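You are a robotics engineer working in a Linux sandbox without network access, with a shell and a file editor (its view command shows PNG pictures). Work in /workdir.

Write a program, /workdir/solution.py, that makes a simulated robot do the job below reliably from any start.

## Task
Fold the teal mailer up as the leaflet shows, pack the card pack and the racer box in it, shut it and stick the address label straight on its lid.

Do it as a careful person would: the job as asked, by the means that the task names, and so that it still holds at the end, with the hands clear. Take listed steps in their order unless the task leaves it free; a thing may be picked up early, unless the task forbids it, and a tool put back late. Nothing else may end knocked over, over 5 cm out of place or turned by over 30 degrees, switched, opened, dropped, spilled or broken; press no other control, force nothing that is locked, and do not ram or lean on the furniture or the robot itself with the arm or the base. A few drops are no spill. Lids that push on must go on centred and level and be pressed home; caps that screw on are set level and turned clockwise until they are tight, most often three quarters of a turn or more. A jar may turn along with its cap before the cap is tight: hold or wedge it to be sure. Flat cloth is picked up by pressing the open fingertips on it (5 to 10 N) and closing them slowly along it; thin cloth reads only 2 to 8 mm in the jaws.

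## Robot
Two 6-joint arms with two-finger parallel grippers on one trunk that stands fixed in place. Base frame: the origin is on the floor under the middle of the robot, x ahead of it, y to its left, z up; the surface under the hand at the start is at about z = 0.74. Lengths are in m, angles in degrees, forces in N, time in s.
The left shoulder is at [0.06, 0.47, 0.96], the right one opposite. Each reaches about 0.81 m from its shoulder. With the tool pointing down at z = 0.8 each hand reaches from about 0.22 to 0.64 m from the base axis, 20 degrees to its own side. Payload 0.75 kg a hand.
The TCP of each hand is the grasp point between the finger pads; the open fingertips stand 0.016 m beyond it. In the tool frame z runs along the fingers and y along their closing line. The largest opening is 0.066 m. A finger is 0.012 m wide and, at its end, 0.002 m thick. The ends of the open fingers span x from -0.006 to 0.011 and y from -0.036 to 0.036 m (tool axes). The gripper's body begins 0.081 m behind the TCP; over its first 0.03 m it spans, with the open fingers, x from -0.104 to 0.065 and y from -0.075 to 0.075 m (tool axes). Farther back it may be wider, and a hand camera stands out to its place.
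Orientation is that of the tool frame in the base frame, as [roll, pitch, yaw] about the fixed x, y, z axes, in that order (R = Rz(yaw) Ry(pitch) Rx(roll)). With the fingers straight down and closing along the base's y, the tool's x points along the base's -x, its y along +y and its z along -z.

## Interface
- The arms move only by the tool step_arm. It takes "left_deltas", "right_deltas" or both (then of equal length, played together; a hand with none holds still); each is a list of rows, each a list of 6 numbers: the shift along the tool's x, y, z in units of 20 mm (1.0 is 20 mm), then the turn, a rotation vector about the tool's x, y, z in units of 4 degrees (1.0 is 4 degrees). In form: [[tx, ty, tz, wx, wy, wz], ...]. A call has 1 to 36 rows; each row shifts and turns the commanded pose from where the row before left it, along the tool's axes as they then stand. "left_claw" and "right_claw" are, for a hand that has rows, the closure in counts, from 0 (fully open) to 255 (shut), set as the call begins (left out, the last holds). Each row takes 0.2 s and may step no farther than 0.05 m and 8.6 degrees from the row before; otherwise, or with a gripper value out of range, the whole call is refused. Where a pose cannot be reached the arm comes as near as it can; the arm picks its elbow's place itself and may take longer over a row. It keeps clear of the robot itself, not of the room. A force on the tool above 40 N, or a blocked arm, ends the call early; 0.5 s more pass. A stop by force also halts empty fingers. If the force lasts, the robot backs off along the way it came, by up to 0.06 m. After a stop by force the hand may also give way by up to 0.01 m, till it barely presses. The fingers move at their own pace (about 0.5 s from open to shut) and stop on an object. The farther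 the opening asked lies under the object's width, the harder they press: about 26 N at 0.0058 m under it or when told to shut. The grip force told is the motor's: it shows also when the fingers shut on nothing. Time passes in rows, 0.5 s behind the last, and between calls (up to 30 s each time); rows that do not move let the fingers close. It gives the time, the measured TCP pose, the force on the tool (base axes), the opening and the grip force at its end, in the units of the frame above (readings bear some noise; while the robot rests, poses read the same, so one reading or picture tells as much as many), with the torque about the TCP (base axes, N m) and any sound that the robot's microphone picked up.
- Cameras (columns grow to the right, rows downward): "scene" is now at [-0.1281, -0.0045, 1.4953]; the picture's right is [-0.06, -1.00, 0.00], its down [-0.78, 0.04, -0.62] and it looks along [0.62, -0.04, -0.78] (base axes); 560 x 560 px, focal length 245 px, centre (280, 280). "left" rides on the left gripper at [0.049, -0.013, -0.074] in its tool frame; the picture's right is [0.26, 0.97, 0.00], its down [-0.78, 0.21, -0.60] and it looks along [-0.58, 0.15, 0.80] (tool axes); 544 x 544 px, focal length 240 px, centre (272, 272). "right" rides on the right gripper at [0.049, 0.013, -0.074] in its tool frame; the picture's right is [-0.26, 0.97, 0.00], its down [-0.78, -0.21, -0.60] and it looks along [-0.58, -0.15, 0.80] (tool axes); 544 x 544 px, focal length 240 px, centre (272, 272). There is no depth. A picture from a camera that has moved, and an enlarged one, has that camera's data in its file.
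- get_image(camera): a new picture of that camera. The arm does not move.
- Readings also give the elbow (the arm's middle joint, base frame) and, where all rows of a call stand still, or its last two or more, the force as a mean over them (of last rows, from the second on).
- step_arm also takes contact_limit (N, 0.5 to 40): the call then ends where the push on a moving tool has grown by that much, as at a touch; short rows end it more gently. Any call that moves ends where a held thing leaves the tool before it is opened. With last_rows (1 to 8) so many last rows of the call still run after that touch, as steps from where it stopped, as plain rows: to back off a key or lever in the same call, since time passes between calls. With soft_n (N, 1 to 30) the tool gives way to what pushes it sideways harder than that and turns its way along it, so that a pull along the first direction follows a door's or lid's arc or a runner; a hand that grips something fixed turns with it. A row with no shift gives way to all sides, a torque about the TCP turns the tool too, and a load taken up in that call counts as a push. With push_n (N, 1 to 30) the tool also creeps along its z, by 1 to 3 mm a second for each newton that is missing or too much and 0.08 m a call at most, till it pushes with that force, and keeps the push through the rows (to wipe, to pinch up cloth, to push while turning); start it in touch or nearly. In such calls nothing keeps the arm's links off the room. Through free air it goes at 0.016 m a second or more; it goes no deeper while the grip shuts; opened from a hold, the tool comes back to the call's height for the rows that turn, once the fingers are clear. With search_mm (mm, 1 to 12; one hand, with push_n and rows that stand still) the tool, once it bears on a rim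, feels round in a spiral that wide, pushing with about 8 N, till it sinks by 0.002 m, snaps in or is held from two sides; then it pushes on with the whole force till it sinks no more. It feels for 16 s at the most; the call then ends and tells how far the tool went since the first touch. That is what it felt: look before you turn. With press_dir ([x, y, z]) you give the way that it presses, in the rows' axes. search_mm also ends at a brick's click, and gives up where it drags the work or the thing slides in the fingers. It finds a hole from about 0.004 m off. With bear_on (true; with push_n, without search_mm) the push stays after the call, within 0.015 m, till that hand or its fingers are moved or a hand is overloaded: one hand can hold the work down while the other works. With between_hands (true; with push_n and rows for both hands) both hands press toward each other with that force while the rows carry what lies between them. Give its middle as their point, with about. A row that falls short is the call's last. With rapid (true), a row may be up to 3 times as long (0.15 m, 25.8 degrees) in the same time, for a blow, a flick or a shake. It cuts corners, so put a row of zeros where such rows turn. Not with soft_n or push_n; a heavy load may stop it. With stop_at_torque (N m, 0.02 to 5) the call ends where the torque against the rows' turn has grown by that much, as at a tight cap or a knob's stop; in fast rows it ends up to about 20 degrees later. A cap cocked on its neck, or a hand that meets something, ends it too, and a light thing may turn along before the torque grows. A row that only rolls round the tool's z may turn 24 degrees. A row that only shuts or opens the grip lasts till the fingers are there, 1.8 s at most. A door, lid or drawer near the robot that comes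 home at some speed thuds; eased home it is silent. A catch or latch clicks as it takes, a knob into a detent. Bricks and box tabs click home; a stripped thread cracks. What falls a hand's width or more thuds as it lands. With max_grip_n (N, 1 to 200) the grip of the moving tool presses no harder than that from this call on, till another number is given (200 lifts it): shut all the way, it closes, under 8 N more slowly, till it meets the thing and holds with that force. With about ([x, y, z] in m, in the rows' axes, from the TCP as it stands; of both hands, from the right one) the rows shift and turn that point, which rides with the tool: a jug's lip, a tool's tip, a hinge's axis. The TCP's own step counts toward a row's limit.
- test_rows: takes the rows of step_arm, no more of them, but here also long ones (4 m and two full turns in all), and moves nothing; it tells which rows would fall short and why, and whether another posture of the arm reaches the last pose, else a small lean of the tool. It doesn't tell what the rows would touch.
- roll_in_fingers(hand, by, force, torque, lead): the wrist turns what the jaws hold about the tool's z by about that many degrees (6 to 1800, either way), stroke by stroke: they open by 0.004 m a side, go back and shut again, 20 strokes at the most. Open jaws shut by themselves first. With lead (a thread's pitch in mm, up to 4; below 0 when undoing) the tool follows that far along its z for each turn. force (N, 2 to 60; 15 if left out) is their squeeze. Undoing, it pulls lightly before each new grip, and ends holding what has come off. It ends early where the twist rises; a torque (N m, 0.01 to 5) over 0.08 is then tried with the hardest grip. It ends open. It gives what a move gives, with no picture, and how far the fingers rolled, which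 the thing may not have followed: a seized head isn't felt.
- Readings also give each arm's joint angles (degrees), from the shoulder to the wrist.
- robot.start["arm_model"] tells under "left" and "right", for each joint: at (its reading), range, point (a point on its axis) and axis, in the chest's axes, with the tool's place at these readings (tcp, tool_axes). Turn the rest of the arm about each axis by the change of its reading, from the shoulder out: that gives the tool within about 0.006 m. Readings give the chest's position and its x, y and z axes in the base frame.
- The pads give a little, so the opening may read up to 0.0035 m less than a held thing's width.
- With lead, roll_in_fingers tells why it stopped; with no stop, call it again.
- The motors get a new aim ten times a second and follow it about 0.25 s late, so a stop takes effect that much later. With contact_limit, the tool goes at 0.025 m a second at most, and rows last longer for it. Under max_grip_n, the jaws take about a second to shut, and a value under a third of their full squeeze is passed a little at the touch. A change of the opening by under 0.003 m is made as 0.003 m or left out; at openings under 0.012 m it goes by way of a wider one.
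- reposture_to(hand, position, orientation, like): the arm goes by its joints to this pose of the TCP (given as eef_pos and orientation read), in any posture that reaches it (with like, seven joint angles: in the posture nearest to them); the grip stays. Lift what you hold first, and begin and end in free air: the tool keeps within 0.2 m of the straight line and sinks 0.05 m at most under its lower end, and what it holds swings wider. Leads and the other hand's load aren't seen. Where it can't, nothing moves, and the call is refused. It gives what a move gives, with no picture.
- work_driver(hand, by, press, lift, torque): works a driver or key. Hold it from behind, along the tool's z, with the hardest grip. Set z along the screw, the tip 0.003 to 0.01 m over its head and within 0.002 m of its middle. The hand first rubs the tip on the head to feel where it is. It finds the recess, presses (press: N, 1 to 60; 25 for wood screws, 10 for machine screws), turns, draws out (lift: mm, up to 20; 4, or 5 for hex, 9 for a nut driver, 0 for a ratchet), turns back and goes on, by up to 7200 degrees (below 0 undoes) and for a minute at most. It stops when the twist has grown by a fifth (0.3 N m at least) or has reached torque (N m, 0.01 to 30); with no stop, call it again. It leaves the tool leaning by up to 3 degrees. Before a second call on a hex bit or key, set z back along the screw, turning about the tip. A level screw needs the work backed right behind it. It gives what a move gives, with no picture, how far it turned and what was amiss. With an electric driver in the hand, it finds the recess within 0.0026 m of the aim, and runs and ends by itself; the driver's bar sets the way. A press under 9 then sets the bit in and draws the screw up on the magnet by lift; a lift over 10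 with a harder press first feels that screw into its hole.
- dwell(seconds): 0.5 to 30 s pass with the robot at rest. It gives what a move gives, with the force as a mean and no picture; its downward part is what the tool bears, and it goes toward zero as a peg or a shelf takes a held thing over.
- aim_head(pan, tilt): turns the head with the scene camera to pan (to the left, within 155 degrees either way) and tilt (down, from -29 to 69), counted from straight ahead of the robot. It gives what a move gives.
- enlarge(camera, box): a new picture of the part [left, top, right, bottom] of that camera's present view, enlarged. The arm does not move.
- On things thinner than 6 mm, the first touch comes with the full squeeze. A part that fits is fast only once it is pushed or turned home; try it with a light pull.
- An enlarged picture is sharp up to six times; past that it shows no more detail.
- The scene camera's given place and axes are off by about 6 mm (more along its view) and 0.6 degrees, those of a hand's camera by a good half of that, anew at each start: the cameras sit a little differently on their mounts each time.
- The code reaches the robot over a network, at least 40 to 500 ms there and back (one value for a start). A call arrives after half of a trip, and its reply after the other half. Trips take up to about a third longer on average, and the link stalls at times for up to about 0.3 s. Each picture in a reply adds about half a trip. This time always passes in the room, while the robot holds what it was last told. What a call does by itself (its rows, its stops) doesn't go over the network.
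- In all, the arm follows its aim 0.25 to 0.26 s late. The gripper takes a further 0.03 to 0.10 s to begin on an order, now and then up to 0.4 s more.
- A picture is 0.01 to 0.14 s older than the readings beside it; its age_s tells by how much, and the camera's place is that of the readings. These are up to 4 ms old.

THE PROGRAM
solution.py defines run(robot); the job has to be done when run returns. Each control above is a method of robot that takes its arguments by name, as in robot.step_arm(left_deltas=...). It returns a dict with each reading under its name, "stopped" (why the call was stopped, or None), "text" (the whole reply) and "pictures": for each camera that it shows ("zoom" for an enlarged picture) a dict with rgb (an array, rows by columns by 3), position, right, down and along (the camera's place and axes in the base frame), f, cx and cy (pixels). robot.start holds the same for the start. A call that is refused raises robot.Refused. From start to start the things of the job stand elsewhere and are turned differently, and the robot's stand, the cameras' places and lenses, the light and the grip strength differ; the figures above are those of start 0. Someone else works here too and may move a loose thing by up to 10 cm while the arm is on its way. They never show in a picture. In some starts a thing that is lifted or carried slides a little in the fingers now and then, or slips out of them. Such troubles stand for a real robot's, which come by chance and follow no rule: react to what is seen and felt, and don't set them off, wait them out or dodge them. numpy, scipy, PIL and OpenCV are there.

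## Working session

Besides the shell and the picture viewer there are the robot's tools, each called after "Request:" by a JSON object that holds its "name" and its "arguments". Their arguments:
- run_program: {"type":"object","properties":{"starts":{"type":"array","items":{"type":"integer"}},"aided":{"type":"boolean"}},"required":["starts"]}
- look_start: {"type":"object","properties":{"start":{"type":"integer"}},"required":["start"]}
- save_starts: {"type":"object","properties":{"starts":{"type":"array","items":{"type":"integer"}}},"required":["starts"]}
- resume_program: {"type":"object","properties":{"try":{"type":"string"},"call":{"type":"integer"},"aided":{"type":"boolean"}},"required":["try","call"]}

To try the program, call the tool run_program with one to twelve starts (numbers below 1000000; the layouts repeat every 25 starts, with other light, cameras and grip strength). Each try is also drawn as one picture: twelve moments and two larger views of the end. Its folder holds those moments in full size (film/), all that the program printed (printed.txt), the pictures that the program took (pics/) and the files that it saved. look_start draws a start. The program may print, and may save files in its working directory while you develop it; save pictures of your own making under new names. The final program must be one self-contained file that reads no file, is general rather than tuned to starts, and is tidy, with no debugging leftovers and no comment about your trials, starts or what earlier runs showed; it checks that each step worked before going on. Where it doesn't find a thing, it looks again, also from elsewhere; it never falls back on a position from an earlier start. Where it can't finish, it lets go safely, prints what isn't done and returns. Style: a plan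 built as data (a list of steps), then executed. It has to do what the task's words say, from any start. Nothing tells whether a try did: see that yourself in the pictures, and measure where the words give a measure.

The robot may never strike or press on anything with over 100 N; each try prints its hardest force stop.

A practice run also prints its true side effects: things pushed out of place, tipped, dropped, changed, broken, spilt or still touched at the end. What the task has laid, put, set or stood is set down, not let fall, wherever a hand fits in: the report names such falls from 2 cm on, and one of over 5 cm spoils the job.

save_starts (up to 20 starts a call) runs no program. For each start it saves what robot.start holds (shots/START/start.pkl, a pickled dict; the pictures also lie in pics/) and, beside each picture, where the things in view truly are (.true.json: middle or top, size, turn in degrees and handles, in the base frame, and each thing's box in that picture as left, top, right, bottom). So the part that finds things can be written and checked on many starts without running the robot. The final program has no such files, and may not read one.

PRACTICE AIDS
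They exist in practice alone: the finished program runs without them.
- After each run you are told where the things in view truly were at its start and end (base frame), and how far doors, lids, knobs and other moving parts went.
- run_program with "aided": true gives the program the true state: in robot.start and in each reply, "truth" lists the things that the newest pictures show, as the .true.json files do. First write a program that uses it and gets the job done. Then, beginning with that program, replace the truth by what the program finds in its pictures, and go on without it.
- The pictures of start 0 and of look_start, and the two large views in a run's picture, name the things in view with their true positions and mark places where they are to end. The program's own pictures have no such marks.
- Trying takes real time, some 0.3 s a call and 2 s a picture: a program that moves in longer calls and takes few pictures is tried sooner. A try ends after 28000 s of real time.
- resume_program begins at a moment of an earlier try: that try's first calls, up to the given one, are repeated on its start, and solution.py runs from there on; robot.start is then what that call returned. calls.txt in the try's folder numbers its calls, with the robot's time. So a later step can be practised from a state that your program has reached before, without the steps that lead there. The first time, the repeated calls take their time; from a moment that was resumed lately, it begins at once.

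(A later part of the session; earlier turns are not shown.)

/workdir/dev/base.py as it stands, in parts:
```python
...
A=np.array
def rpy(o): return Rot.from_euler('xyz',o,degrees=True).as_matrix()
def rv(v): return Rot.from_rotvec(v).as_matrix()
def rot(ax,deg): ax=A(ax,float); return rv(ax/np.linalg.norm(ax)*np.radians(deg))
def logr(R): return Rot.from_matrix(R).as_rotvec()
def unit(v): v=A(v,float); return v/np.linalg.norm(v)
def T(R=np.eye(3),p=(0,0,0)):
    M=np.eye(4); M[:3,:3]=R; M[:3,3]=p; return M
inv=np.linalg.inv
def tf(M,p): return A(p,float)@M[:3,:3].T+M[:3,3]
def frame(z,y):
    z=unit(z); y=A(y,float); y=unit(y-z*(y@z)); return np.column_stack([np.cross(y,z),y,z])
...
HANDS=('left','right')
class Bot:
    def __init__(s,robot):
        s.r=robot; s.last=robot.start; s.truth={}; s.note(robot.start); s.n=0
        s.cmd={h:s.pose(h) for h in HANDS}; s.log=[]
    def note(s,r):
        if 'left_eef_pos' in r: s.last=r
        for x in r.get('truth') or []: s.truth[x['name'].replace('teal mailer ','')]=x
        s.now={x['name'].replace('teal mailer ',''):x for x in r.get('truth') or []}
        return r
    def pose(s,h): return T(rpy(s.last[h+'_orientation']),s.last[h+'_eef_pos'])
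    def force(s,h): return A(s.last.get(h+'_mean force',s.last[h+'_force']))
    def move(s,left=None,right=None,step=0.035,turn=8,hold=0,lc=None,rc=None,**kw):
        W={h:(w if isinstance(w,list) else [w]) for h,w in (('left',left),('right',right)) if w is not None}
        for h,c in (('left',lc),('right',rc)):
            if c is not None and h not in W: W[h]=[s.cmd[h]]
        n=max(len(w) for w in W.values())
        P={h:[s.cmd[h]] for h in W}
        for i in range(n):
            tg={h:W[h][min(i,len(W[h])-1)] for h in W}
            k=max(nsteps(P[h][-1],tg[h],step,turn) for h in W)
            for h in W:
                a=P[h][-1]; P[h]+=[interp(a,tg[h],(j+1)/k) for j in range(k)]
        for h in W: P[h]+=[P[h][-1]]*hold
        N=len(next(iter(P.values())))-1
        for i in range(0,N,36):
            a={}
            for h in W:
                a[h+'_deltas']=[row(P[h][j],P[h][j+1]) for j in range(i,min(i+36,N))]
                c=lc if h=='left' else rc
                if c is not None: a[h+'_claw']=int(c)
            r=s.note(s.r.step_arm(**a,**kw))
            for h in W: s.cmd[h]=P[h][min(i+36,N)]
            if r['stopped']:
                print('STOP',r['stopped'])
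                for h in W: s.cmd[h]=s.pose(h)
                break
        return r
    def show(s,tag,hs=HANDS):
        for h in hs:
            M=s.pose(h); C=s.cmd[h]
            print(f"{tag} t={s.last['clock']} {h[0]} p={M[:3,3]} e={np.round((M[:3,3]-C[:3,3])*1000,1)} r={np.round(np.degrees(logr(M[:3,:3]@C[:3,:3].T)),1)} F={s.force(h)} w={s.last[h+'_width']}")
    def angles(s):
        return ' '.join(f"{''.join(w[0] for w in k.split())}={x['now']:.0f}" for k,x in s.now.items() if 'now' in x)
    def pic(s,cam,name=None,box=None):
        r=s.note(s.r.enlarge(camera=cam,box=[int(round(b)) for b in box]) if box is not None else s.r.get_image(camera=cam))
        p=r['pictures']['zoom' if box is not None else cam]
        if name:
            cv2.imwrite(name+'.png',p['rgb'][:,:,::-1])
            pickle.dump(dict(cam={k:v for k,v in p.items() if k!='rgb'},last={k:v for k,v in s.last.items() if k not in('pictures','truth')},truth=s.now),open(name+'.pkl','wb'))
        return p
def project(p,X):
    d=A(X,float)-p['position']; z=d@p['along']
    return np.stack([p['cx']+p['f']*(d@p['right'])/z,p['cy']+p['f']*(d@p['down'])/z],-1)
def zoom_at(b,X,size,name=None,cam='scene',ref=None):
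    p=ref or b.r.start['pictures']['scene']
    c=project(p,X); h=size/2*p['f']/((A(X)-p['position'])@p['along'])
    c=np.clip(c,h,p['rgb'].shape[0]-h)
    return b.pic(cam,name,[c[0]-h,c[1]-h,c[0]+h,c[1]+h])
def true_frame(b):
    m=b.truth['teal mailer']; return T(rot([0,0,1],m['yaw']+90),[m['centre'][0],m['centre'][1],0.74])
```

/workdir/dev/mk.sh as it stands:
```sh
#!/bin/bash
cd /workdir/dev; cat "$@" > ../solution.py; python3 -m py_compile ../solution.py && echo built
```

Request:
{"name": "run_program", "arguments": {"starts": [13], "aided": true}}

```text
start 13: the program ran to its end; ended at 33 s after 31 calls; force stops 0; side effects: none; picture: runs/004_start13/film.png
truly, at the start (base frame, m): teal mailer middle [0.348, 0.0, 0.741], turned -90.0 degrees; card pack middle [0.345, 0.323, 0.758], turned -6.0 degrees; teal mailer inside top [0.352, 0.0, 0.743], turned -90.0 degrees; racer box middle [0.365, 0.452, 0.76], turned -13.0 degrees; address label middle [0.278, -0.348, 0.815], turned -99.0 degrees; teal mailer right outer wall middle [0.347, -0.126, 0.741], turned to -0.0 degrees (shut 90.0, open 0.0); teal mailer left inner wall middle [0.348, 0.197, 0.741], turned to 0.0 degrees (shut 90.0, open 0.0); teal mailer right wall top middle [0.347, -0.162, 0.741], turned to 0.0 degrees (shut 90.0, open 0.0); teal mailer right front ear middle [0.26, -0.115, 0.741], turned to -0.0 degrees (shut 90.0, open 0.0); teal mailer left wall top middle [0.348, 0.162, 0.741], turned to 0.0 degrees (shut 90.0, open 0.0); teal mailer right back ear middle [0.435, -0.115, 0.741], turned to 0.0 degrees (shut 90.0, open 0.0); teal mailer right inner wall middle [0.347, -0.197, 0.741], turned to 0.0 degrees (shut 90.0, open 0.0); teal mailer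 left outer wall middle [0.348, 0.126, 0.741], turned to -0.0 degrees (shut 90.0, open 0.0); teal mailer front wall middle [0.259, 0.0, 0.741], turned to 0.0 degrees (shut 90.0, open 0.0); teal mailer back wall middle [0.437, 0.0, 0.741], turned to -0.0 degrees (shut 90.0, open 0.0); teal mailer left back ear middle [0.436, 0.115, 0.741], turned to 0.0 degrees (shut 90.0, open 0.0)
truly, at the end (base frame, m): teal mailer middle [0.348, 0.0, 0.741], turned -90.0 degrees; card pack middle [0.345, 0.323, 0.758], turned -6.0 degrees; teal mailer inside top [0.352, 0.0, 0.743], turned -90.0 degrees; racer box middle [0.365, 0.452, 0.76], turned -13.0 degrees; address label middle [0.278, -0.348, 0.815], turned -99.0 degrees; teal mailer left outer wall middle [0.348, 0.126, 0.741], turned to -0.0 degrees (shut 90.0, open 0.0); teal mailer back wall middle [0.437, 0.0, 0.741], turned to -0.0 degrees (shut 90.0, open 0.0); teal mailer left back ear middle [0.436, 0.115, 0.741], turned to 0.0 degrees (shut 90.0, open 0.0); teal mailer front wall middle [0.259, 0.0, 0.741], turned to 0.0 degrees (shut 90.0, open 0.0); teal mailer left wall top middle [0.348, 0.162, 0.741], turned to 0.0 degrees (shut 90.0, open 0.0); teal mailer left front ear middle [0.26, 0.115, 0.741], turned to -0.0 degrees (shut 90.0, open 0.0); teal mailer left inner wall middle [0.348, 0.197, 0.741], turned to 0.0 degrees (shut 90.0, open 0.0); label feeder middle [0.319, -0.355, 0.777], turned -99.0 degrees; teal mailer right outer wall middle [0.347, -0.126, 0.741], turned to -0.0 degrees (shut 90.0, open 0.0); teal mailer left lid wing middle [0.525, 0.106, 0.741], turned to 0.0 degrees (shut 90.0, open 0.0); teal mailer lid middle [0.524, 0.0, 0.741], turned to -0.0 degrees (shut 90.0, open 0.0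)
truly, parts that move: teal mailer right outer wall turns from 90 (shut) to 0 (open) degrees: -0 at the start, -0 to -0 on the way, -0 at the end; teal mailer left inner wall turns from 90 (shut) to 0 (open) degrees: 0 at the start, 0 to 0 on the way, 0 at the end; teal mailer right wall top turns from 90 (shut) to 0 (open) degrees: 0 at the start, 0 to 0 on the way, 0 at the end; teal mailer right front ear turns from 90 (shut) to 0 (open) degrees: -0 at the start, -0 to -0 on the way, -0 at the end; teal mailer left wall top turns from 90 (shut) to 0 (open) degrees: 0 at the start, 0 to 0 on the way, 0 at the end; teal mailer right back ear turns from 90 (shut) to 0 (open) degrees: 0 at the start, 0 to 0 on the way, 0 at the end; teal mailer right inner wall turns from 90 (shut) to 0 (open) degrees: 0 at the start, 0 to 0 on the way, 0 at the end; teal mailer left outer wall turns from 90 (shut) to 0 (open) degrees: -0 at the start, -0 to -0 on the way, -0 at the end
=[ 0.7  1.1 -2.3] r=[-0.3  0.5  0. ] F=[8.7 4.3 2.3] w=0.0661
zero t=5.8 l p=[0.3512 0.2979 0.998 ] e=[ 1.2 -2.1 -2. ] r=[ 0.4  0.5 -0. ] F=[ 9.44 -5.62  1.85] w=0.0661
zero t=5.8 r p=[ 0.3503 -0.2991  0.9974] e=[ 0.3  0.9 -2.6] r=[-0.3  0.5  0.1] F=[8.27 5.19 1.37] w=0.0661
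zero t=6.7 l p=[0.3511 0.2979 0.9979] e=[ 1.1 -2.1 -2.1] r=[ 0.4  0.5 -0. ] F=[ 8.53 -5.54  1.74] w=0.0661
zero t=6.7 r p=[ 0.3502 -0.2992  0.9974] e=[ 0.2  0.8 -2.6] r=[-0.3  0.5  0.1] F=[8.09 4.79 1.53] w=0.0661
zero t=7.6 l p=[0.3511 0.298  0.9979] e=[ 1.1 -2.  -2.1] r=[0.4 0.5 0.1] F=[ 8.27 -5.05  1.53] w=0.0661
zero t=7.6 r p=[ 0.3501 -0.2992  0.9974] e=[ 0.1  0.8 -2.6] r=[-0.3  0.5  0.1] F=[7.76 5.18 1.39] w=0.0661
small t=8.6 l p=[0.3511 0.2983 0.9976] e=[ 1.1 -1.7 -1.4] r=[ 0.4  0.5 -0. ] F=[ 9.8 -5.9  2.8] w=0.0661
small t=9.5 l p=[0.3508 0.2986 0.9963] e=[ 0.8 -1.4 -1.7] r=[ 0.4  0.5 -0. ] F=[ 7.9 -4.6  3. ] w=0.0661
small t=10.5 l p=[0.3507 0.2987 0.9953] e=[ 0.7 -1.3 -1.7] r=[ 0.4  0.5 -0. ] F=[ 8.8 -3.8  1.9] w=0.0661
small t=11.4 l p=[0.3509 0.2986 0.9949] e=[ 0.9 -1.4 -1.1] r=[ 0.3  0.4 -0. ] F=[ 6.1 -4.4  1.9] w=0.0661
small t=12.5 l p=[0.3507 0.2984 0.9945] e=[ 0.7 -1.6 -0.5] r=[ 0.3  0.3 -0. ] F=[ 7.8 -5.1  1.8] w=0.0661
a t=17.6 l p=[0.3491 0.1018 0.9501] e=[-0.9  1.8  0.1] r=[0.3 0.1 0.3] F=[-7.9 10.3 -3.5] w=0.0
a t=21.3 l p=[0.3494 0.102  0.9982] e=[-0.6  2.  -1.8] r=[ 0.2  0.2 -0.1] F=[-2.2  8.5 -2.7] w=0.0
a t=24.5 l p=[0.3516 0.0502 0.9503] e=[1.6 0.2 0.3] r=[ 0.3 -0.4  0.2] F=[-7.9  7.6  0.1] w=0.0
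a t=26.9 l p=[0.2991 0.0503 0.8393] e=[ -0.9   0.3 -10.7] r=[ 1.4  0.7 -0. ] F=[  7.3 -13.8  -3.1] w=0.0
a t=32.4 l p=[0.3484 0.0517 0.8997] e=[-1.6  1.7 -0.3] r=[ 0.4 -0.   0.3] F=[-5.8  5.5  2.2] w=0.0
clock: 32.4
left_eef_pos: [0.3484, 0.0517, 0.8997]
left_orientation: [179.9, 59.6, 90.2]
left_force: [-5.8, 5.5, 2.2]
left_ft_torque: [0.2, -0.14, 0.13]
left_width: 0.0
left_grip_force: 25.1
left_joint angles: [40.5, 22.3, 0.0, 113.3, 94.2, 40.9, -126.0]
left_elbow: [0.188, 0.36, 1.2151]
right_eef_pos: [0.3496, -0.2996, 0.9982]
right_orientation: [179.9, -0.5, -179.9]
right_force: [1.3, 1.5, -0.2]
right_ft_torque: [-0.09, 0.01, -0.02]
right_width: 0.0661
right_grip_force: 0.0
right_joint angles: [30.3, -2.9, 0.0, 105.4, 0.4, 77.9, 30.1]
right_elbow: [0.0978, -0.4481, 1.2629]
left joints allow a turn about the tool's z of: [50.0, -300.0]
chest position: [-0.0, 0.0002, 0.9601]
chest axes: [[1.0, 0.0, 0.0], [0.0, 1.0, 0.0], [0.0, 0.0, 1.0]]
head pan, tilt: [1.5, 52.3]
```

```bash
cd /workdir; cat > dev/mont.py <<'E'
import sys,cv2,numpy as np,glob,os
# mont.py run cols size names...
run=sorted(glob.glob('/workdir/runs/*'),key=os.path.getmtime)[-1] if sys.argv[1]=='-' else glob.glob(f'/workdir/runs/{sys.argv[1]}_*')[0]
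cols,size=int(sys.argv[2]),int(sys.argv[3])
fs=[f for n in sys.argv[4:] for f in sorted(glob.glob(f'{run}/{n}.png')+glob.glob(f'{run}/{n}.jpg'))]
ims=[]
for f in fs:
    im=cv2.imread(f); im=cv2.resize(im,(size,size),interpolation=cv2.INTER_AREA if size<im.shape[0] else cv2.INTER_CUBIC)
    cv2.putText(im,os.path.basename(f)[:-4],(3,14),0,0.5,(0,255,255),1); ims.append(im)
while len(ims)%cols: ims.append(np.zeros_like(ims[0]))
cv2.imwrite('/workdir/v/a.png',np.vstack([np.hstack(ims[i:i+cols]) for i in range(0,len(ims),cols)])); print(run,len(fs))
E
head -12 runs/004*/printed.txt; python3 dev/mont.py - 3 500 'g?' 'h?' whole
```

```text
start t=0.0 l p=[0.3494 0.2284 1.0102] e=[0. 0. 0.] r=[0. 0. 0.] F=[ 0.2 -0.8 -0.8] w=0.0661
start t=0.0 r p=[ 0.3403 -0.0901  1.002 ] e=[0. 0. 0.] r=[0. 0. 0.] F=[0.8 0.1 0.2] w=0.0661
zero t=0.9 l p=[0.3499 0.229  1.0103] e=[0.5 0.6 0.1] r=[ 0.2 -0.2 -0. ] F=[ 0.97 -0.36  0.75] w=0.0661
zero t=0.9 r p=[ 0.3403 -0.09    1.0021] e=[0.  0.1 0.1] r=[0. 0. 0.] F=[-3.18 -4.38 -2.44] w=0.0661
zero t=1.8 l p=[0.3499 0.229  1.0102] e=[0.5 0.6 0. ] r=[ 0.2 -0.2 -0. ] F=[ 1.31 -0.9   0.97] w=0.0661
zero t=1.8 r p=[ 0.3403 -0.09    1.0022] e=[0.  0.1 0.2] r=[0. 0. 0.] F=[-3.56 -4.69 -2.37] w=0.0661
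zero t=2.7 l p=[0.3499 0.229  1.0102] e=[0.5 0.6 0. ] r=[ 0.2 -0.2 -0. ] F=[ 0.95 -0.59  0.63] w=0.0661
zero t=2.7 r p=[ 0.3403 -0.09    1.0022] e=[0.  0.1 0.2] r=[0. 0. 0.] F=[-3.54 -4.29 -2.26] w=0.0661
park t=4.8 l p=[0.3514 0.2977 0.9978] e=[ 1.4 -2.3 -2.2] r=[0.4 0.5 0.1] F=[ 9.2 -5.6  2.1] w=0.0661
park t=4.8 r p=[ 0.3507 -0.2989  0.9977] e=[ 0.7  1.1 -2.3] r=[-0.3  0.5  0. ] F=[8.7 4.3 2.3] w=0.0661
zero t=5.8 l p=[0.3512 0.2979 0.998 ] e=[ 1.2 -2.1 -2. ] r=[ 0.4  0.5 -0. ] F=[ 9.44 -5.62  1.85] w=0.0661
zero t=5.8 r p=[ 0.3503 -0.2991  0.9974] e=[ 0.3  0.9 -2.6] r=[-0.3  0.5  0.1] F=[8.27 5.19 1.37] w=0.0661
/workdir/runs/004_start13 9
```

View /workdir/v/a.png

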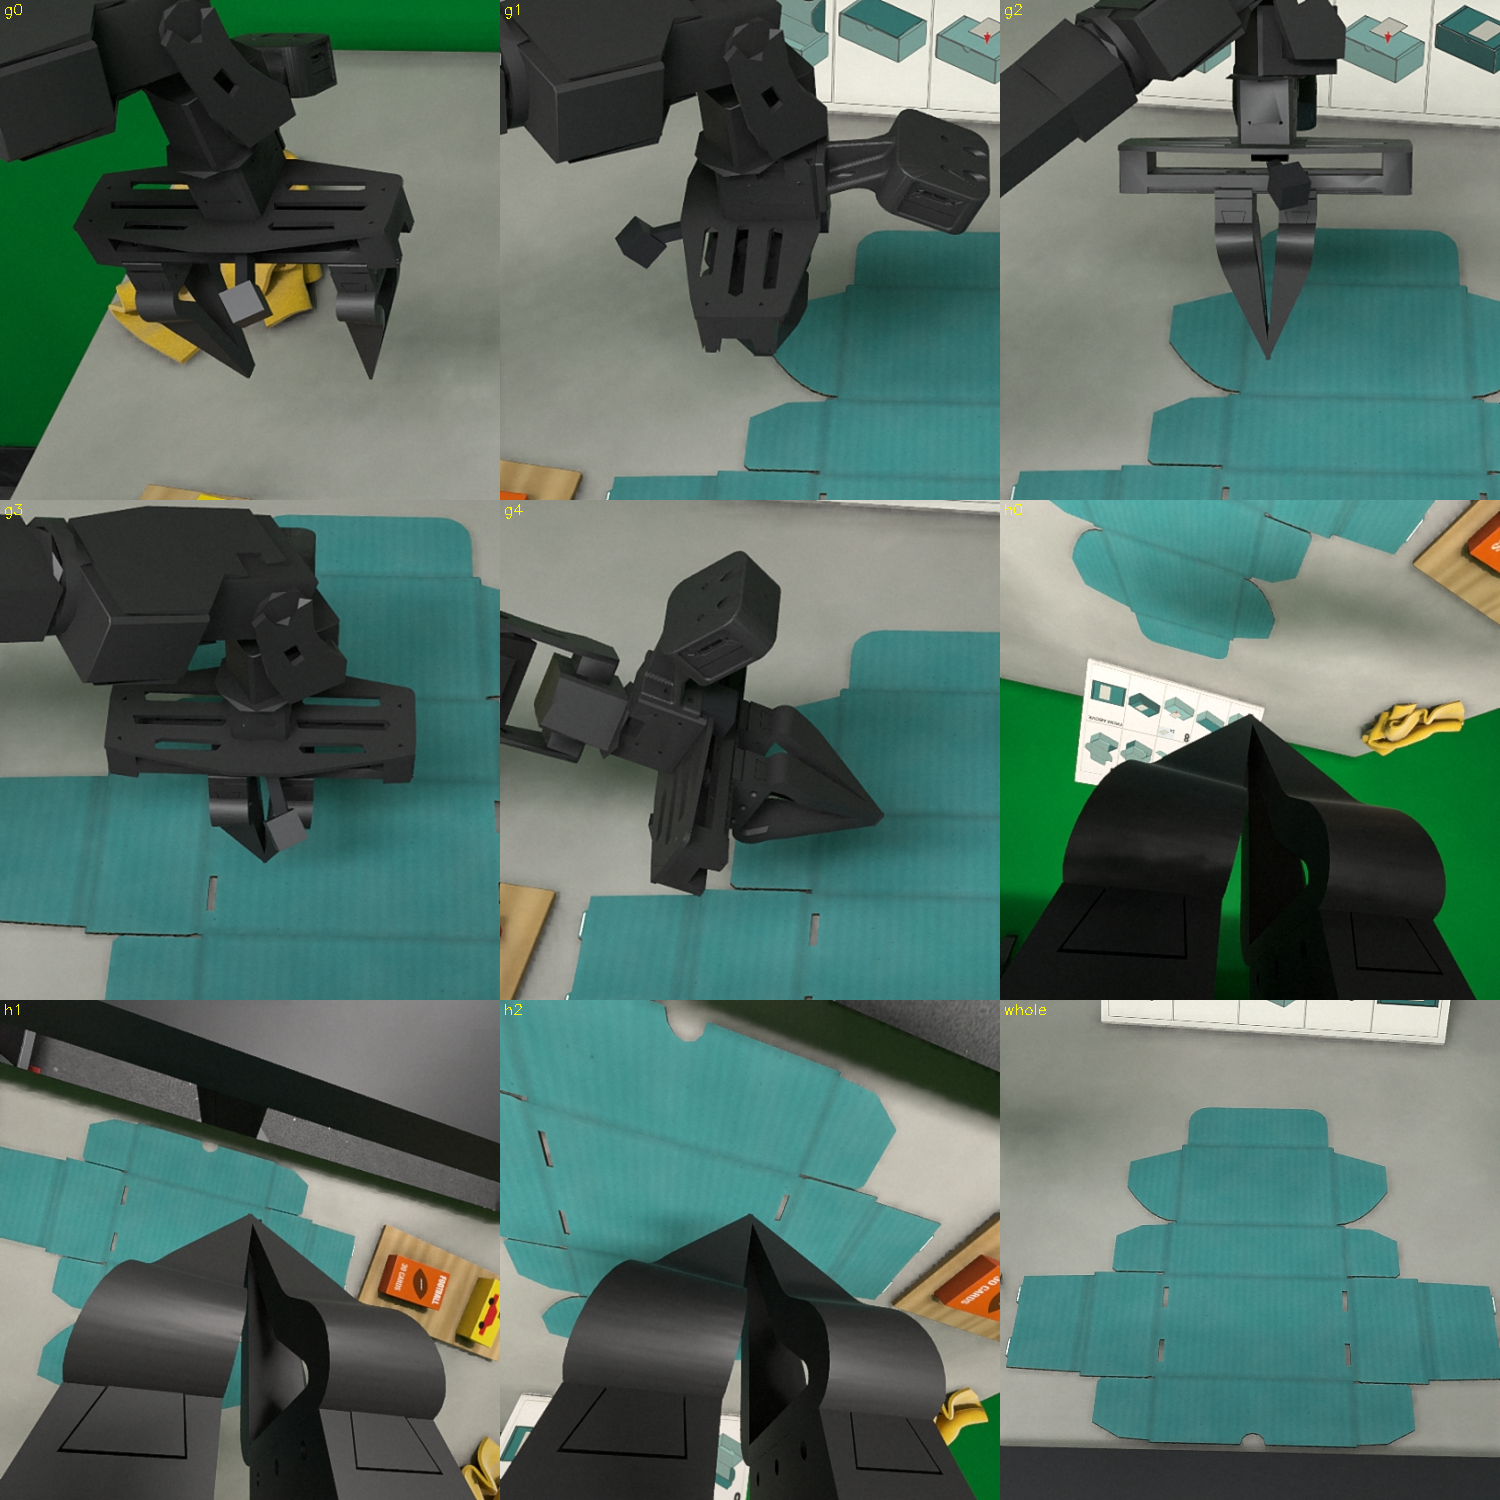

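```bash
cd /workdir/dev; cat > rect.py <<'E'
from base import *
import glob
def load(run,n):
    d=glob.glob(f'/workdir/runs/{run}_*')[0]
    k=pickle.load(open(f'{d}/{n}.pkl','rb')); p=k['cam']; p['rgb']=cv2.imread(f'{d}/{n}.png')[:,:,::-1].copy(); p['last']=k['last']; p['truth']=k['truth']; return p
def rectify(p,M,xr,yr,res,z=0.003):
    xs=np.arange(xr[1],xr[0],-res); ys=np.arange(yr[1],yr[0],-res)
    Y,X=np.meshgrid(ys,xs); P=tf(M,np.stack([X,Y,np.full_like(X,z)],-1))
    uv=(project(p,P)-0.5).astype(np.float32)
    return cv2.remap(p['rgb'],uv[...,0],uv[...,1],cv2.INTER_CUBIC)
if __name__=='__main__':
    M=T(rot([0,0,1],-0.2),[0.348,0,0.74])
    out=None
    xr,yr,res=(-0.14,0.31),(-0.06,0.26),0.0003
    out=rectify(load('004','whole'),M,xr,yr,res)
    for n in ['part2','part0']:
        im=rectify(load('004',n),M,xr,yr,res); m=cv2.erode((im.sum(2)>0).astype(np.uint8),np.ones((7,7)))>0; out[m]=im[m]
    out=out[:,:,::-1].copy()
    for x in np.arange(-0.14,0.31,0.02):
        r=int((xr[1]-x)/res); cv2.putText(out,f'{x*1000:.0f}',(0,r),0,0.45,(0,0,255),1)
        for y in np.arange(-0.06,0.26,0.02):
            c=int((yr[1]-y)/res); cv2.circle(out,(c,r),1,(0,0,255),-1)
    for y in np.arange(-0.06,0.26,0.02):
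        c=int((yr[1]-y)/res); cv2.putText(out,f'{y*1000:.0f}',(c,12),0,0.45,(0,0,255),1)
    cv2.imwrite('../v/a.png',out)
E
python3 rect.py
```

```text
(no output)
```

View /workdir/v/a.png

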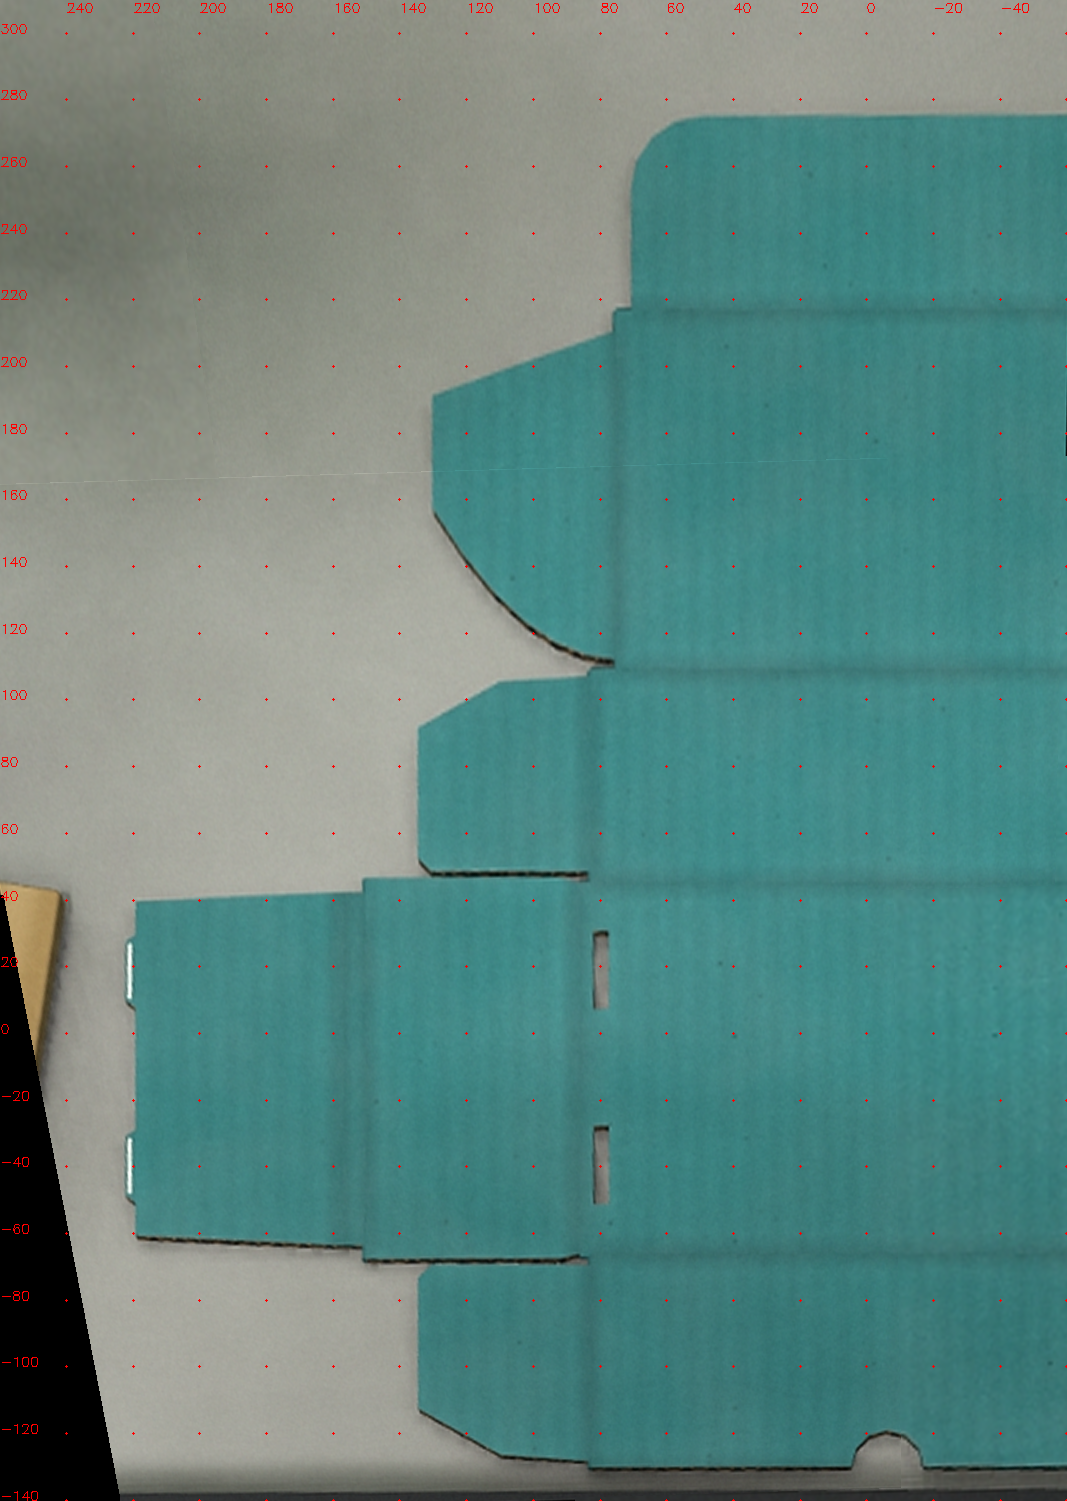

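```bash
cd /workdir/dev; cat >> base.py <<'E'
def sd(a): return np.sin(np.radians(a))
def cd(a): return np.cos(np.radians(a))
def tip(M,p,R,fy=0.0):
    """TCP pose with the fingertip (offset fy along tool y) at p [mm] of frame M"""
    return M@T(R,A(p,float)/1000)@T(p=[0,-fy,-0.016])
def tippos(b,h,M,fy=0.0): return tf(inv(M)@b.pose(h),[0,fy,0.016])*1000
E
cat > e2.py <<'E'
def run(robot):
    b=Bot(robot); M=true_frame(b)
    RL=frame([0,-sd(20),-cd(20)],[1,0,0])
    RR=frame([0,sd(35),-cd(35)],[0,-1,0])
    print(RL,RR)
    fy=0.034
    b.move(left=tip(M,[0,30,60],RL),right=tip(M,[0,-245,60],RR,fy),lc=255,rc=0)
    for z in [25,20,15,12,9,6,3,0,-3,-6]:
        b.move(left=tip(M,[0,30,z],RL),right=tip(M,[0,-245,z],RR,fy),hold=2)
        print(z,tippos(b,'left',M).round(1),b.force('left').round(1),tippos(b,'right',M,fy).round(1),b.force('right').round(1))
    zoom_at(b,tf(M,[0,-0.2,0.02]),0.2,'p0'); b.pic('right','r0')
    for y,z in [(-240,0),(-235,0),(-230,0),(-226,0),(-222,0),(-219,0),(-219,5),(-219,10),(-218,20),(-215,30),(-205,40)]:
        b.move(right=tip(M,[0,y,z],RR,fy),hold=2)
        print(y,z,tippos(b,'left',M).round(1),b.force('left').round(1),tippos(b,'right',M,fy).round(1),b.force('right').round(1),b.angles(),b.truth['teal mailer']['centre'])
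        if y in(-219,-205) and z in(0,10,40): zoom_at(b,tf(M,[0,-0.2,0.02]),0.2,f'p{-y}_{z}'); b.pic('right',f'r{-y}_{z}')
E
./mk.sh base.py e2.py
```

```text
built
```

Request:
{"name": "run_program", "arguments": {"starts": [13], "aided": true}}

```text
start 13: the program ran to its end; ended at 34 s after 30 calls; force stops 0; side effects: none; picture: runs/005_start13/film.png
truly, at the start (base frame, m): teal mailer middle [0.348, 0.0, 0.741], turned -90.0 degrees; card pack middle [0.345, 0.323, 0.758], turned -6.0 degrees; teal mailer inside top [0.352, 0.0, 0.743], turned -90.0 degrees; racer box middle [0.365, 0.452, 0.76], turned -13.0 degrees; address label middle [0.278, -0.348, 0.815], turned -99.0 degrees; teal mailer right outer wall middle [0.347, -0.126, 0.741], turned to -0.0 degrees (shut 90.0, open 0.0); teal mailer left inner wall middle [0.348, 0.197, 0.741], turned to 0.0 degrees (shut 90.0, open 0.0); teal mailer right wall top middle [0.347, -0.162, 0.741], turned to 0.0 degrees (shut 90.0, open 0.0); teal mailer right front ear middle [0.26, -0.115, 0.741], turned to -0.0 degrees (shut 90.0, open 0.0); teal mailer left wall top middle [0.348, 0.162, 0.741], turned to 0.0 degrees (shut 90.0, open 0.0); teal mailer right back ear middle [0.435, -0.115, 0.741], turned to 0.0 degrees (shut 90.0, open 0.0); teal mailer right inner wall middle [0.347, -0.197, 0.741], turned to 0.0 degrees (shut 90.0, open 0.0); teal mailer left outer wall middle [0.348, 0.126, 0.741], turned to -0.0 degrees (shut 90.0, open 0.0); teal mailer front wall middle [0.259, 0.0, 0.741], turned to 0.0 degrees (shut 90.0, open 0.0); teal mailer back wall middle [0.437, 0.0, 0.741], turned to -0.0 degrees (shut 90.0, open 0.0); teal mailer left back ear middle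 [0.436, 0.115, 0.741], turned to 0.0 degrees (shut 90.0, open 0.0)
truly, at the end (base frame, m): teal mailer middle [0.348, 0.0, 0.741], turned -90.0 degrees; card pack middle [0.345, 0.323, 0.758], turned -6.0 degrees; teal mailer inside top [0.352, 0.0, 0.743], turned -90.0 degrees; racer box middle [0.365, 0.452, 0.76], turned -13.0 degrees; address label middle [0.278, -0.348, 0.815], turned -99.0 degrees; teal mailer left outer wall middle [0.348, 0.126, 0.741], turned to -0.0 degrees (shut 90.0, open 0.0); teal mailer back wall middle [0.437, 0.0, 0.741], turned to -0.0 degrees (shut 90.0, open 0.0); teal mailer left back ear middle [0.436, 0.115, 0.741], turned to 0.0 degrees (shut 90.0, open 0.0); teal mailer front wall middle [0.259, 0.0, 0.741], turned to 0.0 degrees (shut 90.0, open 0.0); teal mailer left wall top middle [0.348, 0.162, 0.741], turned to 0.0 degrees (shut 90.0, open 0.0); teal mailer left front ear middle [0.26, 0.115, 0.741], turned to -0.0 degrees (shut 90.0, open 0.0); teal mailer right wall top middle [0.347, -0.162, 0.741], turned to 0.0 degrees (shut 90.0, open 0.0); teal mailer right inner wall middle [0.347, -0.197, 0.741], turned to 0.0 degrees (shut 90.0, open 0.0); teal mailer right outer wall middle [0.347, -0.126, 0.741], turned to -0.0 degrees (shut 90.0, open 0.0); teal mailer left inner wall middle [0.348, 0.197, 0.741], turned to 0.0 degrees (shut 90.0, open 0.0); teal mailer right back ear middle [0.435, -0.115, 0.741], turned to 0.0 degrees (shut 90.0, open 0.0)
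truly, parts that move: teal mailer right outer wall turns from 90 (shut) to 0 (open) degrees: -0 at the start, -0 to -0 on the way, -0 at the end; teal mailer left inner wall turns from 90 (shut) to 0 (open) degrees: 0 at the start, 0 to 0 on the way, 0 at the end; teal mailer right wall top turns from 90 (shut) to 0 (open) degrees: 0 at the start, 0 to 0 on the way, 0 at the end; teal mailer right front ear turns from 90 (shut) to 0 (open) degrees: -0 at the start, -0 to -0 on the way, -0 at the end; teal mailer left wall top turns from 90 (shut) to 0 (open) degrees: 0 at the start, 0 to 0 on the way, 0 at the end; teal mailer right back ear turns from 90 (shut) to 0 (open) degrees: 0 at the start, 0 to 0 on the way, 0 at the end; teal mailer right inner wall turns from 90 (shut) to 0 (open) degrees: 0 at the start, 0 to 0 on the way, 0 at the end; teal mailer left outer wall turns from 90 (shut) to 0 (open) degrees: -0 at the start, -0 to -0 on the way, -0 at the end
11.1 -222.4   79.9] [-0.5 -0.7  2.8]
15 [ 3.  46.8 37.2] [ 2.  -2.2  5. ] [ -11.2 -222.4   79.9] [ 0.4 -0.5  2. ]
12 [ 2.8 47.1 34.4] [ 2.  -1.5  4. ] [ -11.6 -222.5   77.8] [-0.6 -0.9  3.2]
9 [ 2.7 47.  31.4] [ 1.8 -1.5  4.3] [ -12.8 -221.8   75.2] [-1.8 -2.   3. ]
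6 [ 2.5 47.2 28.3] [ 2.  -1.4  4. ] [ -13.1 -222.    73.6] [-2.1 -2.6  2.9]
3 [ 2.1 47.7 24.9] [ 0.2 -0.9  4.5] [ -13.1 -222.    73.6] [-1.2 -2.2  1.8]
0 [ 2.2 47.6 21.6] [0.1 0.5 4.2] [ -13.1 -221.3   70.7] [-1.3 -2.2  3.7]
-3 [ 2.  47.6 19.3] [0.2 0.  4.2] [ -13.4 -221.7   68.4] [-2.2 -2.4  3.3]
-6 [ 2.  47.4 16.3] [ 1.3 -1.2  4. ] [ -14.6 -222.6   64.9] [-4.4 -3.1  2.8]
-240 0 [ 1.8 47.6 15.9] [ 0.8 -0.8  4.1] [ -14.1 -220.    65.8] [-4.4 -3.5  0.4] low=-0 riw=0 bw=-0 lbe=0 rwt=0 fw=0 lwt=0 lfe=-0 row=-0 liw=0 rbe=0 [0.348, 0.0, 0.741]
-235 0 [ 1.7 48.  15.5] [ 0.3 -0.2  4. ] [ -12.9 -214.4   68.1] [-6.3 -4.5  2.6] low=-0 riw=0 bw=-0 lbe=0 rwt=0 fw=0 lwt=0 lfe=-0 row=-0 liw=0 rbe=0 [0.348, 0.0, 0.741]
-230 0 [ 1.5 48.1 15.2] [ 0.  -0.1  3.5] [ -10.4 -210.4   67.1] [-6.2 -5.   2.7] low=-0 riw=0 bw=-0 rwt=0 lbe=0 fw=0 lwt=0 lfe=-0 row=-0 liw=0 rbe=0 [0.348, 0.0, 0.741]
-226 0 [ 1.2 48.2 15. ] [0.6 0.2 3.2] [  -9.2 -206.3   67.2] [-5.7 -5.1  2.6] low=-0 riw=0 rwt=0 bw=-0 lbe=0 fw=0 lwt=0 lfe=-0 row=-0 liw=0 rbe=0 [0.348, 0.0, 0.741]
-222 0 [ 1.1 48.4 14.8] [0.1 0.4 3.4] [  -7.3 -202.9   67.4] [-6.  -5.   2.5] low=-0 riw=0 rwt=0 bw=-0 lbe=0 fw=0 lwt=0 lfe=-0 row=-0 liw=0 rbe=0 [0.348, 0.0, 0.741]
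-219 0 [ 1.  48.5 14.6] [-0.4  0.2  3. ] [  -6.3 -199.7   67.4] [-5.8 -5.1  2.2] low=-0 riw=0 rwt=0 bw=-0 lbe=0 fw=0 lwt=0 lfe=-0 row=-0 rbe=0 liw=0 [0.348, 0.0, 0.741]
-219 5 [ 1.  48.4 14.2] [-0.4  0.2  2.9] [  -5.8 -200.8   67.1] [-3.8 -2.3 -2.8] low=-0 riw=0 rwt=0 bw=-0 lbe=0 fw=0 lwt=0 lfe=-0 row=-0 liw=0 rbe=0 [0.348, 0.0, 0.741]
-219 10 [ 0.9 48.4 14. ] [-0.4  0.5  2.8] [  -7.3 -201.4   68. ] [-0.4 -0.1 -7.1] low=-0 riw=0 rwt=0 bw=-0 lbe=0 fw=0 lwt=0 lfe=-0 row=-0 liw=0 rbe=0 [0.348, 0.0, 0.741]
-218 20 [ 0.7 48.5 13.7] [-0.6  0.9  2.5] [  -5.5 -200.3   77.6] [-0.4  0.2 -6.8] low=-0 bw=-0 lbe=0 fw=0 lwt=0 lfe=-0 riw=0 rwt=0 row=-0 liw=0 rbe=0 [0.348, 0.0, 0.741]
-215 30 [ 0.6 48.8 13.8] [-0.5  0.8  2.6] [  -2.4 -198.1   87.4] [ 0.1  0.5 -7.3] low=-0 bw=-0 lbe=0 fw=0 lwt=0 lfe=-0 riw=0 rwt=0 row=-0 liw=0 rbe=0 [0.348, 0.0, 0.741]
-205 40 [ 0.6 48.9 13.7] [-0.4  0.8  2.4] [   3.8 -188.4   98. ] [-0.7 -0.6 -5.9] low=-0 bw=-0 lbe=0 fw=0 lwt=0 lfe=-0 rwt=0 riw=0 row=-0 liw=0 rbe=0 [0.348, 0.0, 0.741]
```

```bash
cd /workdir; head -12 runs/005*/printed.txt | cut -c1-200; python3 dev/mont.py - 2 500 'film/11*' p0
```

```text
[[ 0.      1.      0.    ]
 [ 0.9397  0.     -0.342 ]
 [-0.342   0.     -0.9397]] [[ 1.      0.      0.    ]
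 [ 0.     -0.8192  0.5736]
 [ 0.     -0.5736 -0.8192]]
25 [ 3.  47.2 47.2] [ 2.4 -1.7  3.1] [  -9.  -222.    85.1] [2.5 0.2 3.2]
20 [ 2.8 47.1 42.2] [ 1.8 -1.6  4. ] [ -11.1 -222.4   79.9] [-0.5 -0.7  2.8]
15 [ 3.  46.8 37.2] [ 2.  -2.2  5. ] [ -11.2 -222.4   79.9] [ 0.4 -0.5  2. ]
12 [ 2.8 47.1 34.4] [ 2.  -1.5  4. ] [ -11.6 -222.5   77.8] [-0.6 -0.9  3.2]
9 [ 2.7 47.  31.4] [ 1.8 -1.5  4.3] [ -12.8 -221.8   75.2] [-1.8 -2.   3. ]
6 [ 2.5 47.2 28.3] [ 2.  -1.4  4. ] [ -13.1 -222.    73.6] [-2.1 -2.6  2.9]
3 [ 2.1 47.7 24.9] [ 0.2 -0.9  4.5] [ -13.1 -222.    73.6] [-1.2 -2.2  1.8]
/workdir/runs/005_start13 2
```

View /workdir/v/a.png

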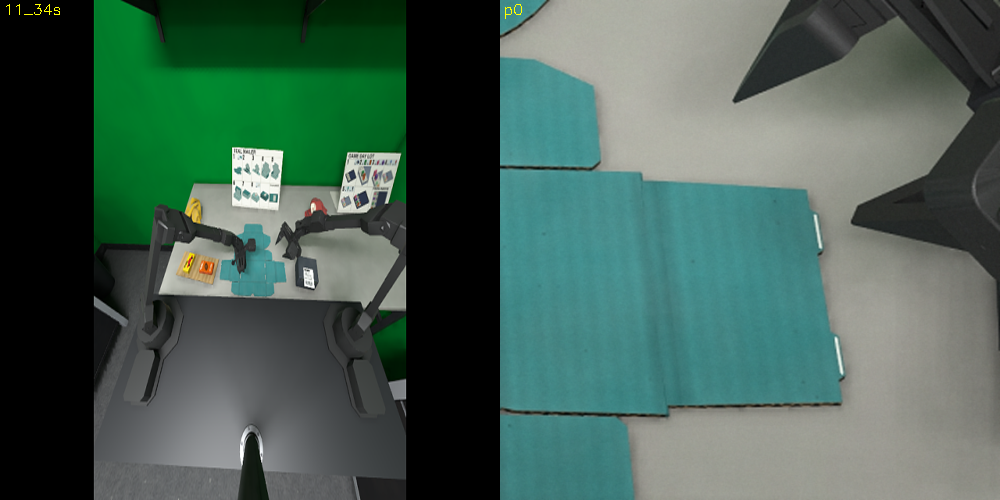

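```bash
cd /workdir/dev; cat >> base.py <<'E'
class Kin:
    IDX=[0,1,3,4,5,6]
    def __init__(s,m,chest):
        I=s.IDX; s.at=np.radians(A(m['at'])[I]); s.rng=np.radians(A(m['range'])[I]); s.pt=A(m['point'])[I]+chest
        s.ax=A([unit(a) for a in A(m['axis'])[I]]); U,_,V=np.linalg.svd(A(m['tool_axes']).T); s.M=T(U@V,A(m['tcp'])+chest)
    def fk(s,q,jac=False):
        G=np.eye(4); ax=[]; pt=[]
        for i in range(6):
            ax.append(G[:3,:3]@s.ax[i]); pt.append(tf(G,s.pt[i]))
            R=rv(s.ax[i]*(q[i]-s.at[i])); G=G@T(R,s.pt[i]-R@s.pt[i])
        G=G@s.M
        if not jac: return G
        ax=A(ax); pt=A(pt); return G,np.vstack([np.cross(ax,G[:3,3]-pt).T,ax.T]),pt
    def ik(s,G,q):
        q=A(q,float)
        for _ in range(60):
            F,J,_p=s.fk(q,True); e=np.r_[G[:3,3]-F[:3,3],0.2*logr(G[:3,:3]@F[:3,:3].T)]
            if np.linalg.norm(e)<1e-5: break
            J[3:]*=0.2; d=J.T@np.linalg.solve(J@J.T+1e-5*np.eye(6),e); q+=d/max(1,np.abs(d).max()/0.3)
        return q,np.linalg.norm(e)
    def margin(s,q): return np.degrees(np.minimum(q-s.rng[:,0],s.rng[:,1]-q).min())
def joints(r,h): return np.radians(A(r[h+'_joint angles'])[Kin.IDX])
LOG=open('log.txt','w') if __name__!='base' else None
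def log(*a): print(*a,file=LOG,flush=True)
E
python3 - <<'E'
import re
s=open('/workdir/dev/base.py').read()
s=s.replace("""        if 'left_eef_pos' in r: s.last=r
""","""        if 'left_eef_pos' in r:
            s.last=r
            for k,v in r.items():
                if not (k.startswith(('left_','right_','chest','head','left joints','right joints')) or k in('stopped','text','clock','truth','pictures','arm_model')): log('NOTE',k,':',v)
""").replace("print('STOP'","log('STOP'").replace("print(f\"{tag}","log(f\"{tag}")
s=s.replace("s.cmd={h:s.pose(h) for h in HANDS}; s.log=[]","s.cmd={h:s.pose(h) for h in HANDS}; s.kin={h:Kin(robot.start['arm_model'][h],A([0,0,0.96])) for h in HANDS} if 'arm_model' in robot.start else None")
open('/workdir/dev/base.py','w').write(s)
E
cat > k1.py <<'E'
from rect import *
st=pickle.load(open('../shots/13/start.pkl','rb'))
K={h:Kin(st['arm_model'][h],A([0,0,0.96])) for h in HANDS}
for run,ns in (('004',['g0','g1','h0','h1','h2','g4']),('005',['p0'])):
  for n in ns:
    L=load(run,n)['last']
    for h in HANDS:
        F=K[h].fk(joints(L,h)); G=T(rpy(L[h+'_orientation']),L[h+'_eef_pos'])
        print(n,h,L[h+'_joint angles'],((G-F)[:3,3]*1000).round(1),np.degrees(logr(G[:3,:3]@F[:3,:3].T)).round(2))
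p=K['left'].pt; print(np.linalg.norm(np.diff(p,axis=0),axis=1),np.linalg.norm(K['left'].M[:3,3]-p[4]))
print(load('005','p0')['last']['text'])
E
python3 k1.py
```

```text
g0 left [30.5, -2.4, 0.0, 105.5, 0.0, 77.4, 30.5] [-0.1 -0.3 -0.1] [ 0.05 -0.08 -0.05]
g0 right [30.5, -2.7, 0.0, 105.3, 0.1, 78.0, 30.3] [ 0.3 -0.2  0.2] [ 0.02 -0.03 -0.03]
g1 left [51.9, 23.8, 0.0, 77.9, -0.1, 78.6, -37.8] [-0.   0.1  0.1] [ 0.06 -0.   -0.03]
g1 right [30.4, -2.8, 0.0, 105.3, 0.1, 78.0, 30.3] [-0.   0.3 -0.2] [-0.03  0.06 -0.03]
h0 left [65.6, 11.3, 0.0, 95.4, -39.3, 62.2, 80.9] [-0.3 -0.3 -0.5] [-0.05  0.09 -0.09]
h0 right [30.4, -2.8, 0.0, 105.4, 0.1, 78.0, 30.3] [0.2 0.4 0.4] [ 0.02 -0.13 -0.03]
h1 left [45.9, 61.5, 0.0, 16.7, 30.3, 124.4, 58.5] [0.3 0.3 0.4] [ 0.01  0.03 -0.01]
h1 right [30.4, -2.9, 0.0, 105.4, 0.3, 78.0, 30.1] [0.4 0.4 0.1] [ 0.1  -0.04 -0.09]
h2 left [60.3, 34.8, 0.0, 81.7, 0.0, 65.1, 60.3] [-0.3 -0.1  0.4] [ 0.02 -0.05 -0.06]
h2 right [30.3, -2.9, 0.0, 105.3, 0.4, 78.0, 30.1] [ 0.2 -0.1 -0.4] [-0.03 -0.    0.03]
g4 left [40.5, 22.3, 0.0, 113.3, 94.2, 40.9, -126.0] [-0.4 -0.   0.1] [ 0.02 -0.06 -0.  ]
g4 right [30.3, -2.9, 0.0, 105.4, 0.4, 77.9, 30.1] [ 0.3 -0.2  0.3] [-0.03 -0.    0.03]
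p0 left [51.2, 37.7, 0.0, 94.1, 18.6, 34.1, -45.2] [-0.1 -0.1 -0.2] [-0.03  0.02  0.  ]
p0 right [31.4, 12.3, 0.0, 129.4, 58.6, 27.2, -175.2] [0.3 0.  0.1] [ 0.06 -0.02 -0.03]
[0.048  0.3058 0.2001 0.0999 0.1047] 0.19972253252950703
clock: 17.0
left_eef_pos: [0.3496, 0.0525, 0.7715]
left_orientation: [-178.9, 18.6, 98.0]
left_force: [0.9, -0.9, 4.2]
left_mean force: [1.26, -1.21, 4.04]
left_ft_torque: [0.21, 0.19, -0.15]
left_width: 0.0
left_grip_force: 24.9
left_joint angles: [51.2, 37.7, 0.0, 94.1, 18.6, 34.1, -45.2]
left_elbow: [0.204, 0.2899, 1.161]
right_eef_pos: [0.3446, -0.205, 0.8362]
right_orientation: [-148.3, 6.7, -22.3]
right_force: [-5.3, -4.1, 1.6]
right_mean force: [-4.37, -3.14, 2.76]
right_ft_torque: [-0.02, -0.1, -0.16]
right_width: 0.0661
right_grip_force: 0.1
right_joint angles: [31.4, 12.3, 0.0, 129.4, 58.6, 27.2, -175.2]
right_elbow: [0.164, -0.4061, 1.2399]
left joints allow a turn about the tool's z of: [130.0, -220.0]
right joints allow a turn about the tool's z of: [350.0, 0.0]
chest position: [-0.0, 0.0002, 0.9601]
chest axes: [[1.0, 0.0, 0.0], [0.0, 1.0, 0.0], [0.0, 0.0, 1.0]]
head pan, tilt: [1.5, 52.3]
```

```bash
cd /workdir/dev; sed -i 's/RR=frame(\[0,sd(35),-cd(35)\],\[0,-1,0\])/RR=frame([0,sd(35),-cd(35)],[0,1,0])/; s/fy=0.034/fy=-0.034/; s/print(RL,RR)/pass/; s/print(/log(/' e2.py; ./mk.sh base.py e2.py; cat > lg.sh <<'E'
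#!/bin/bash
d=$(ls -dt /workdir/runs/*/ | head -1); cat $d/log.txt
E
chmod +x lg.sh
```

```text
built
```

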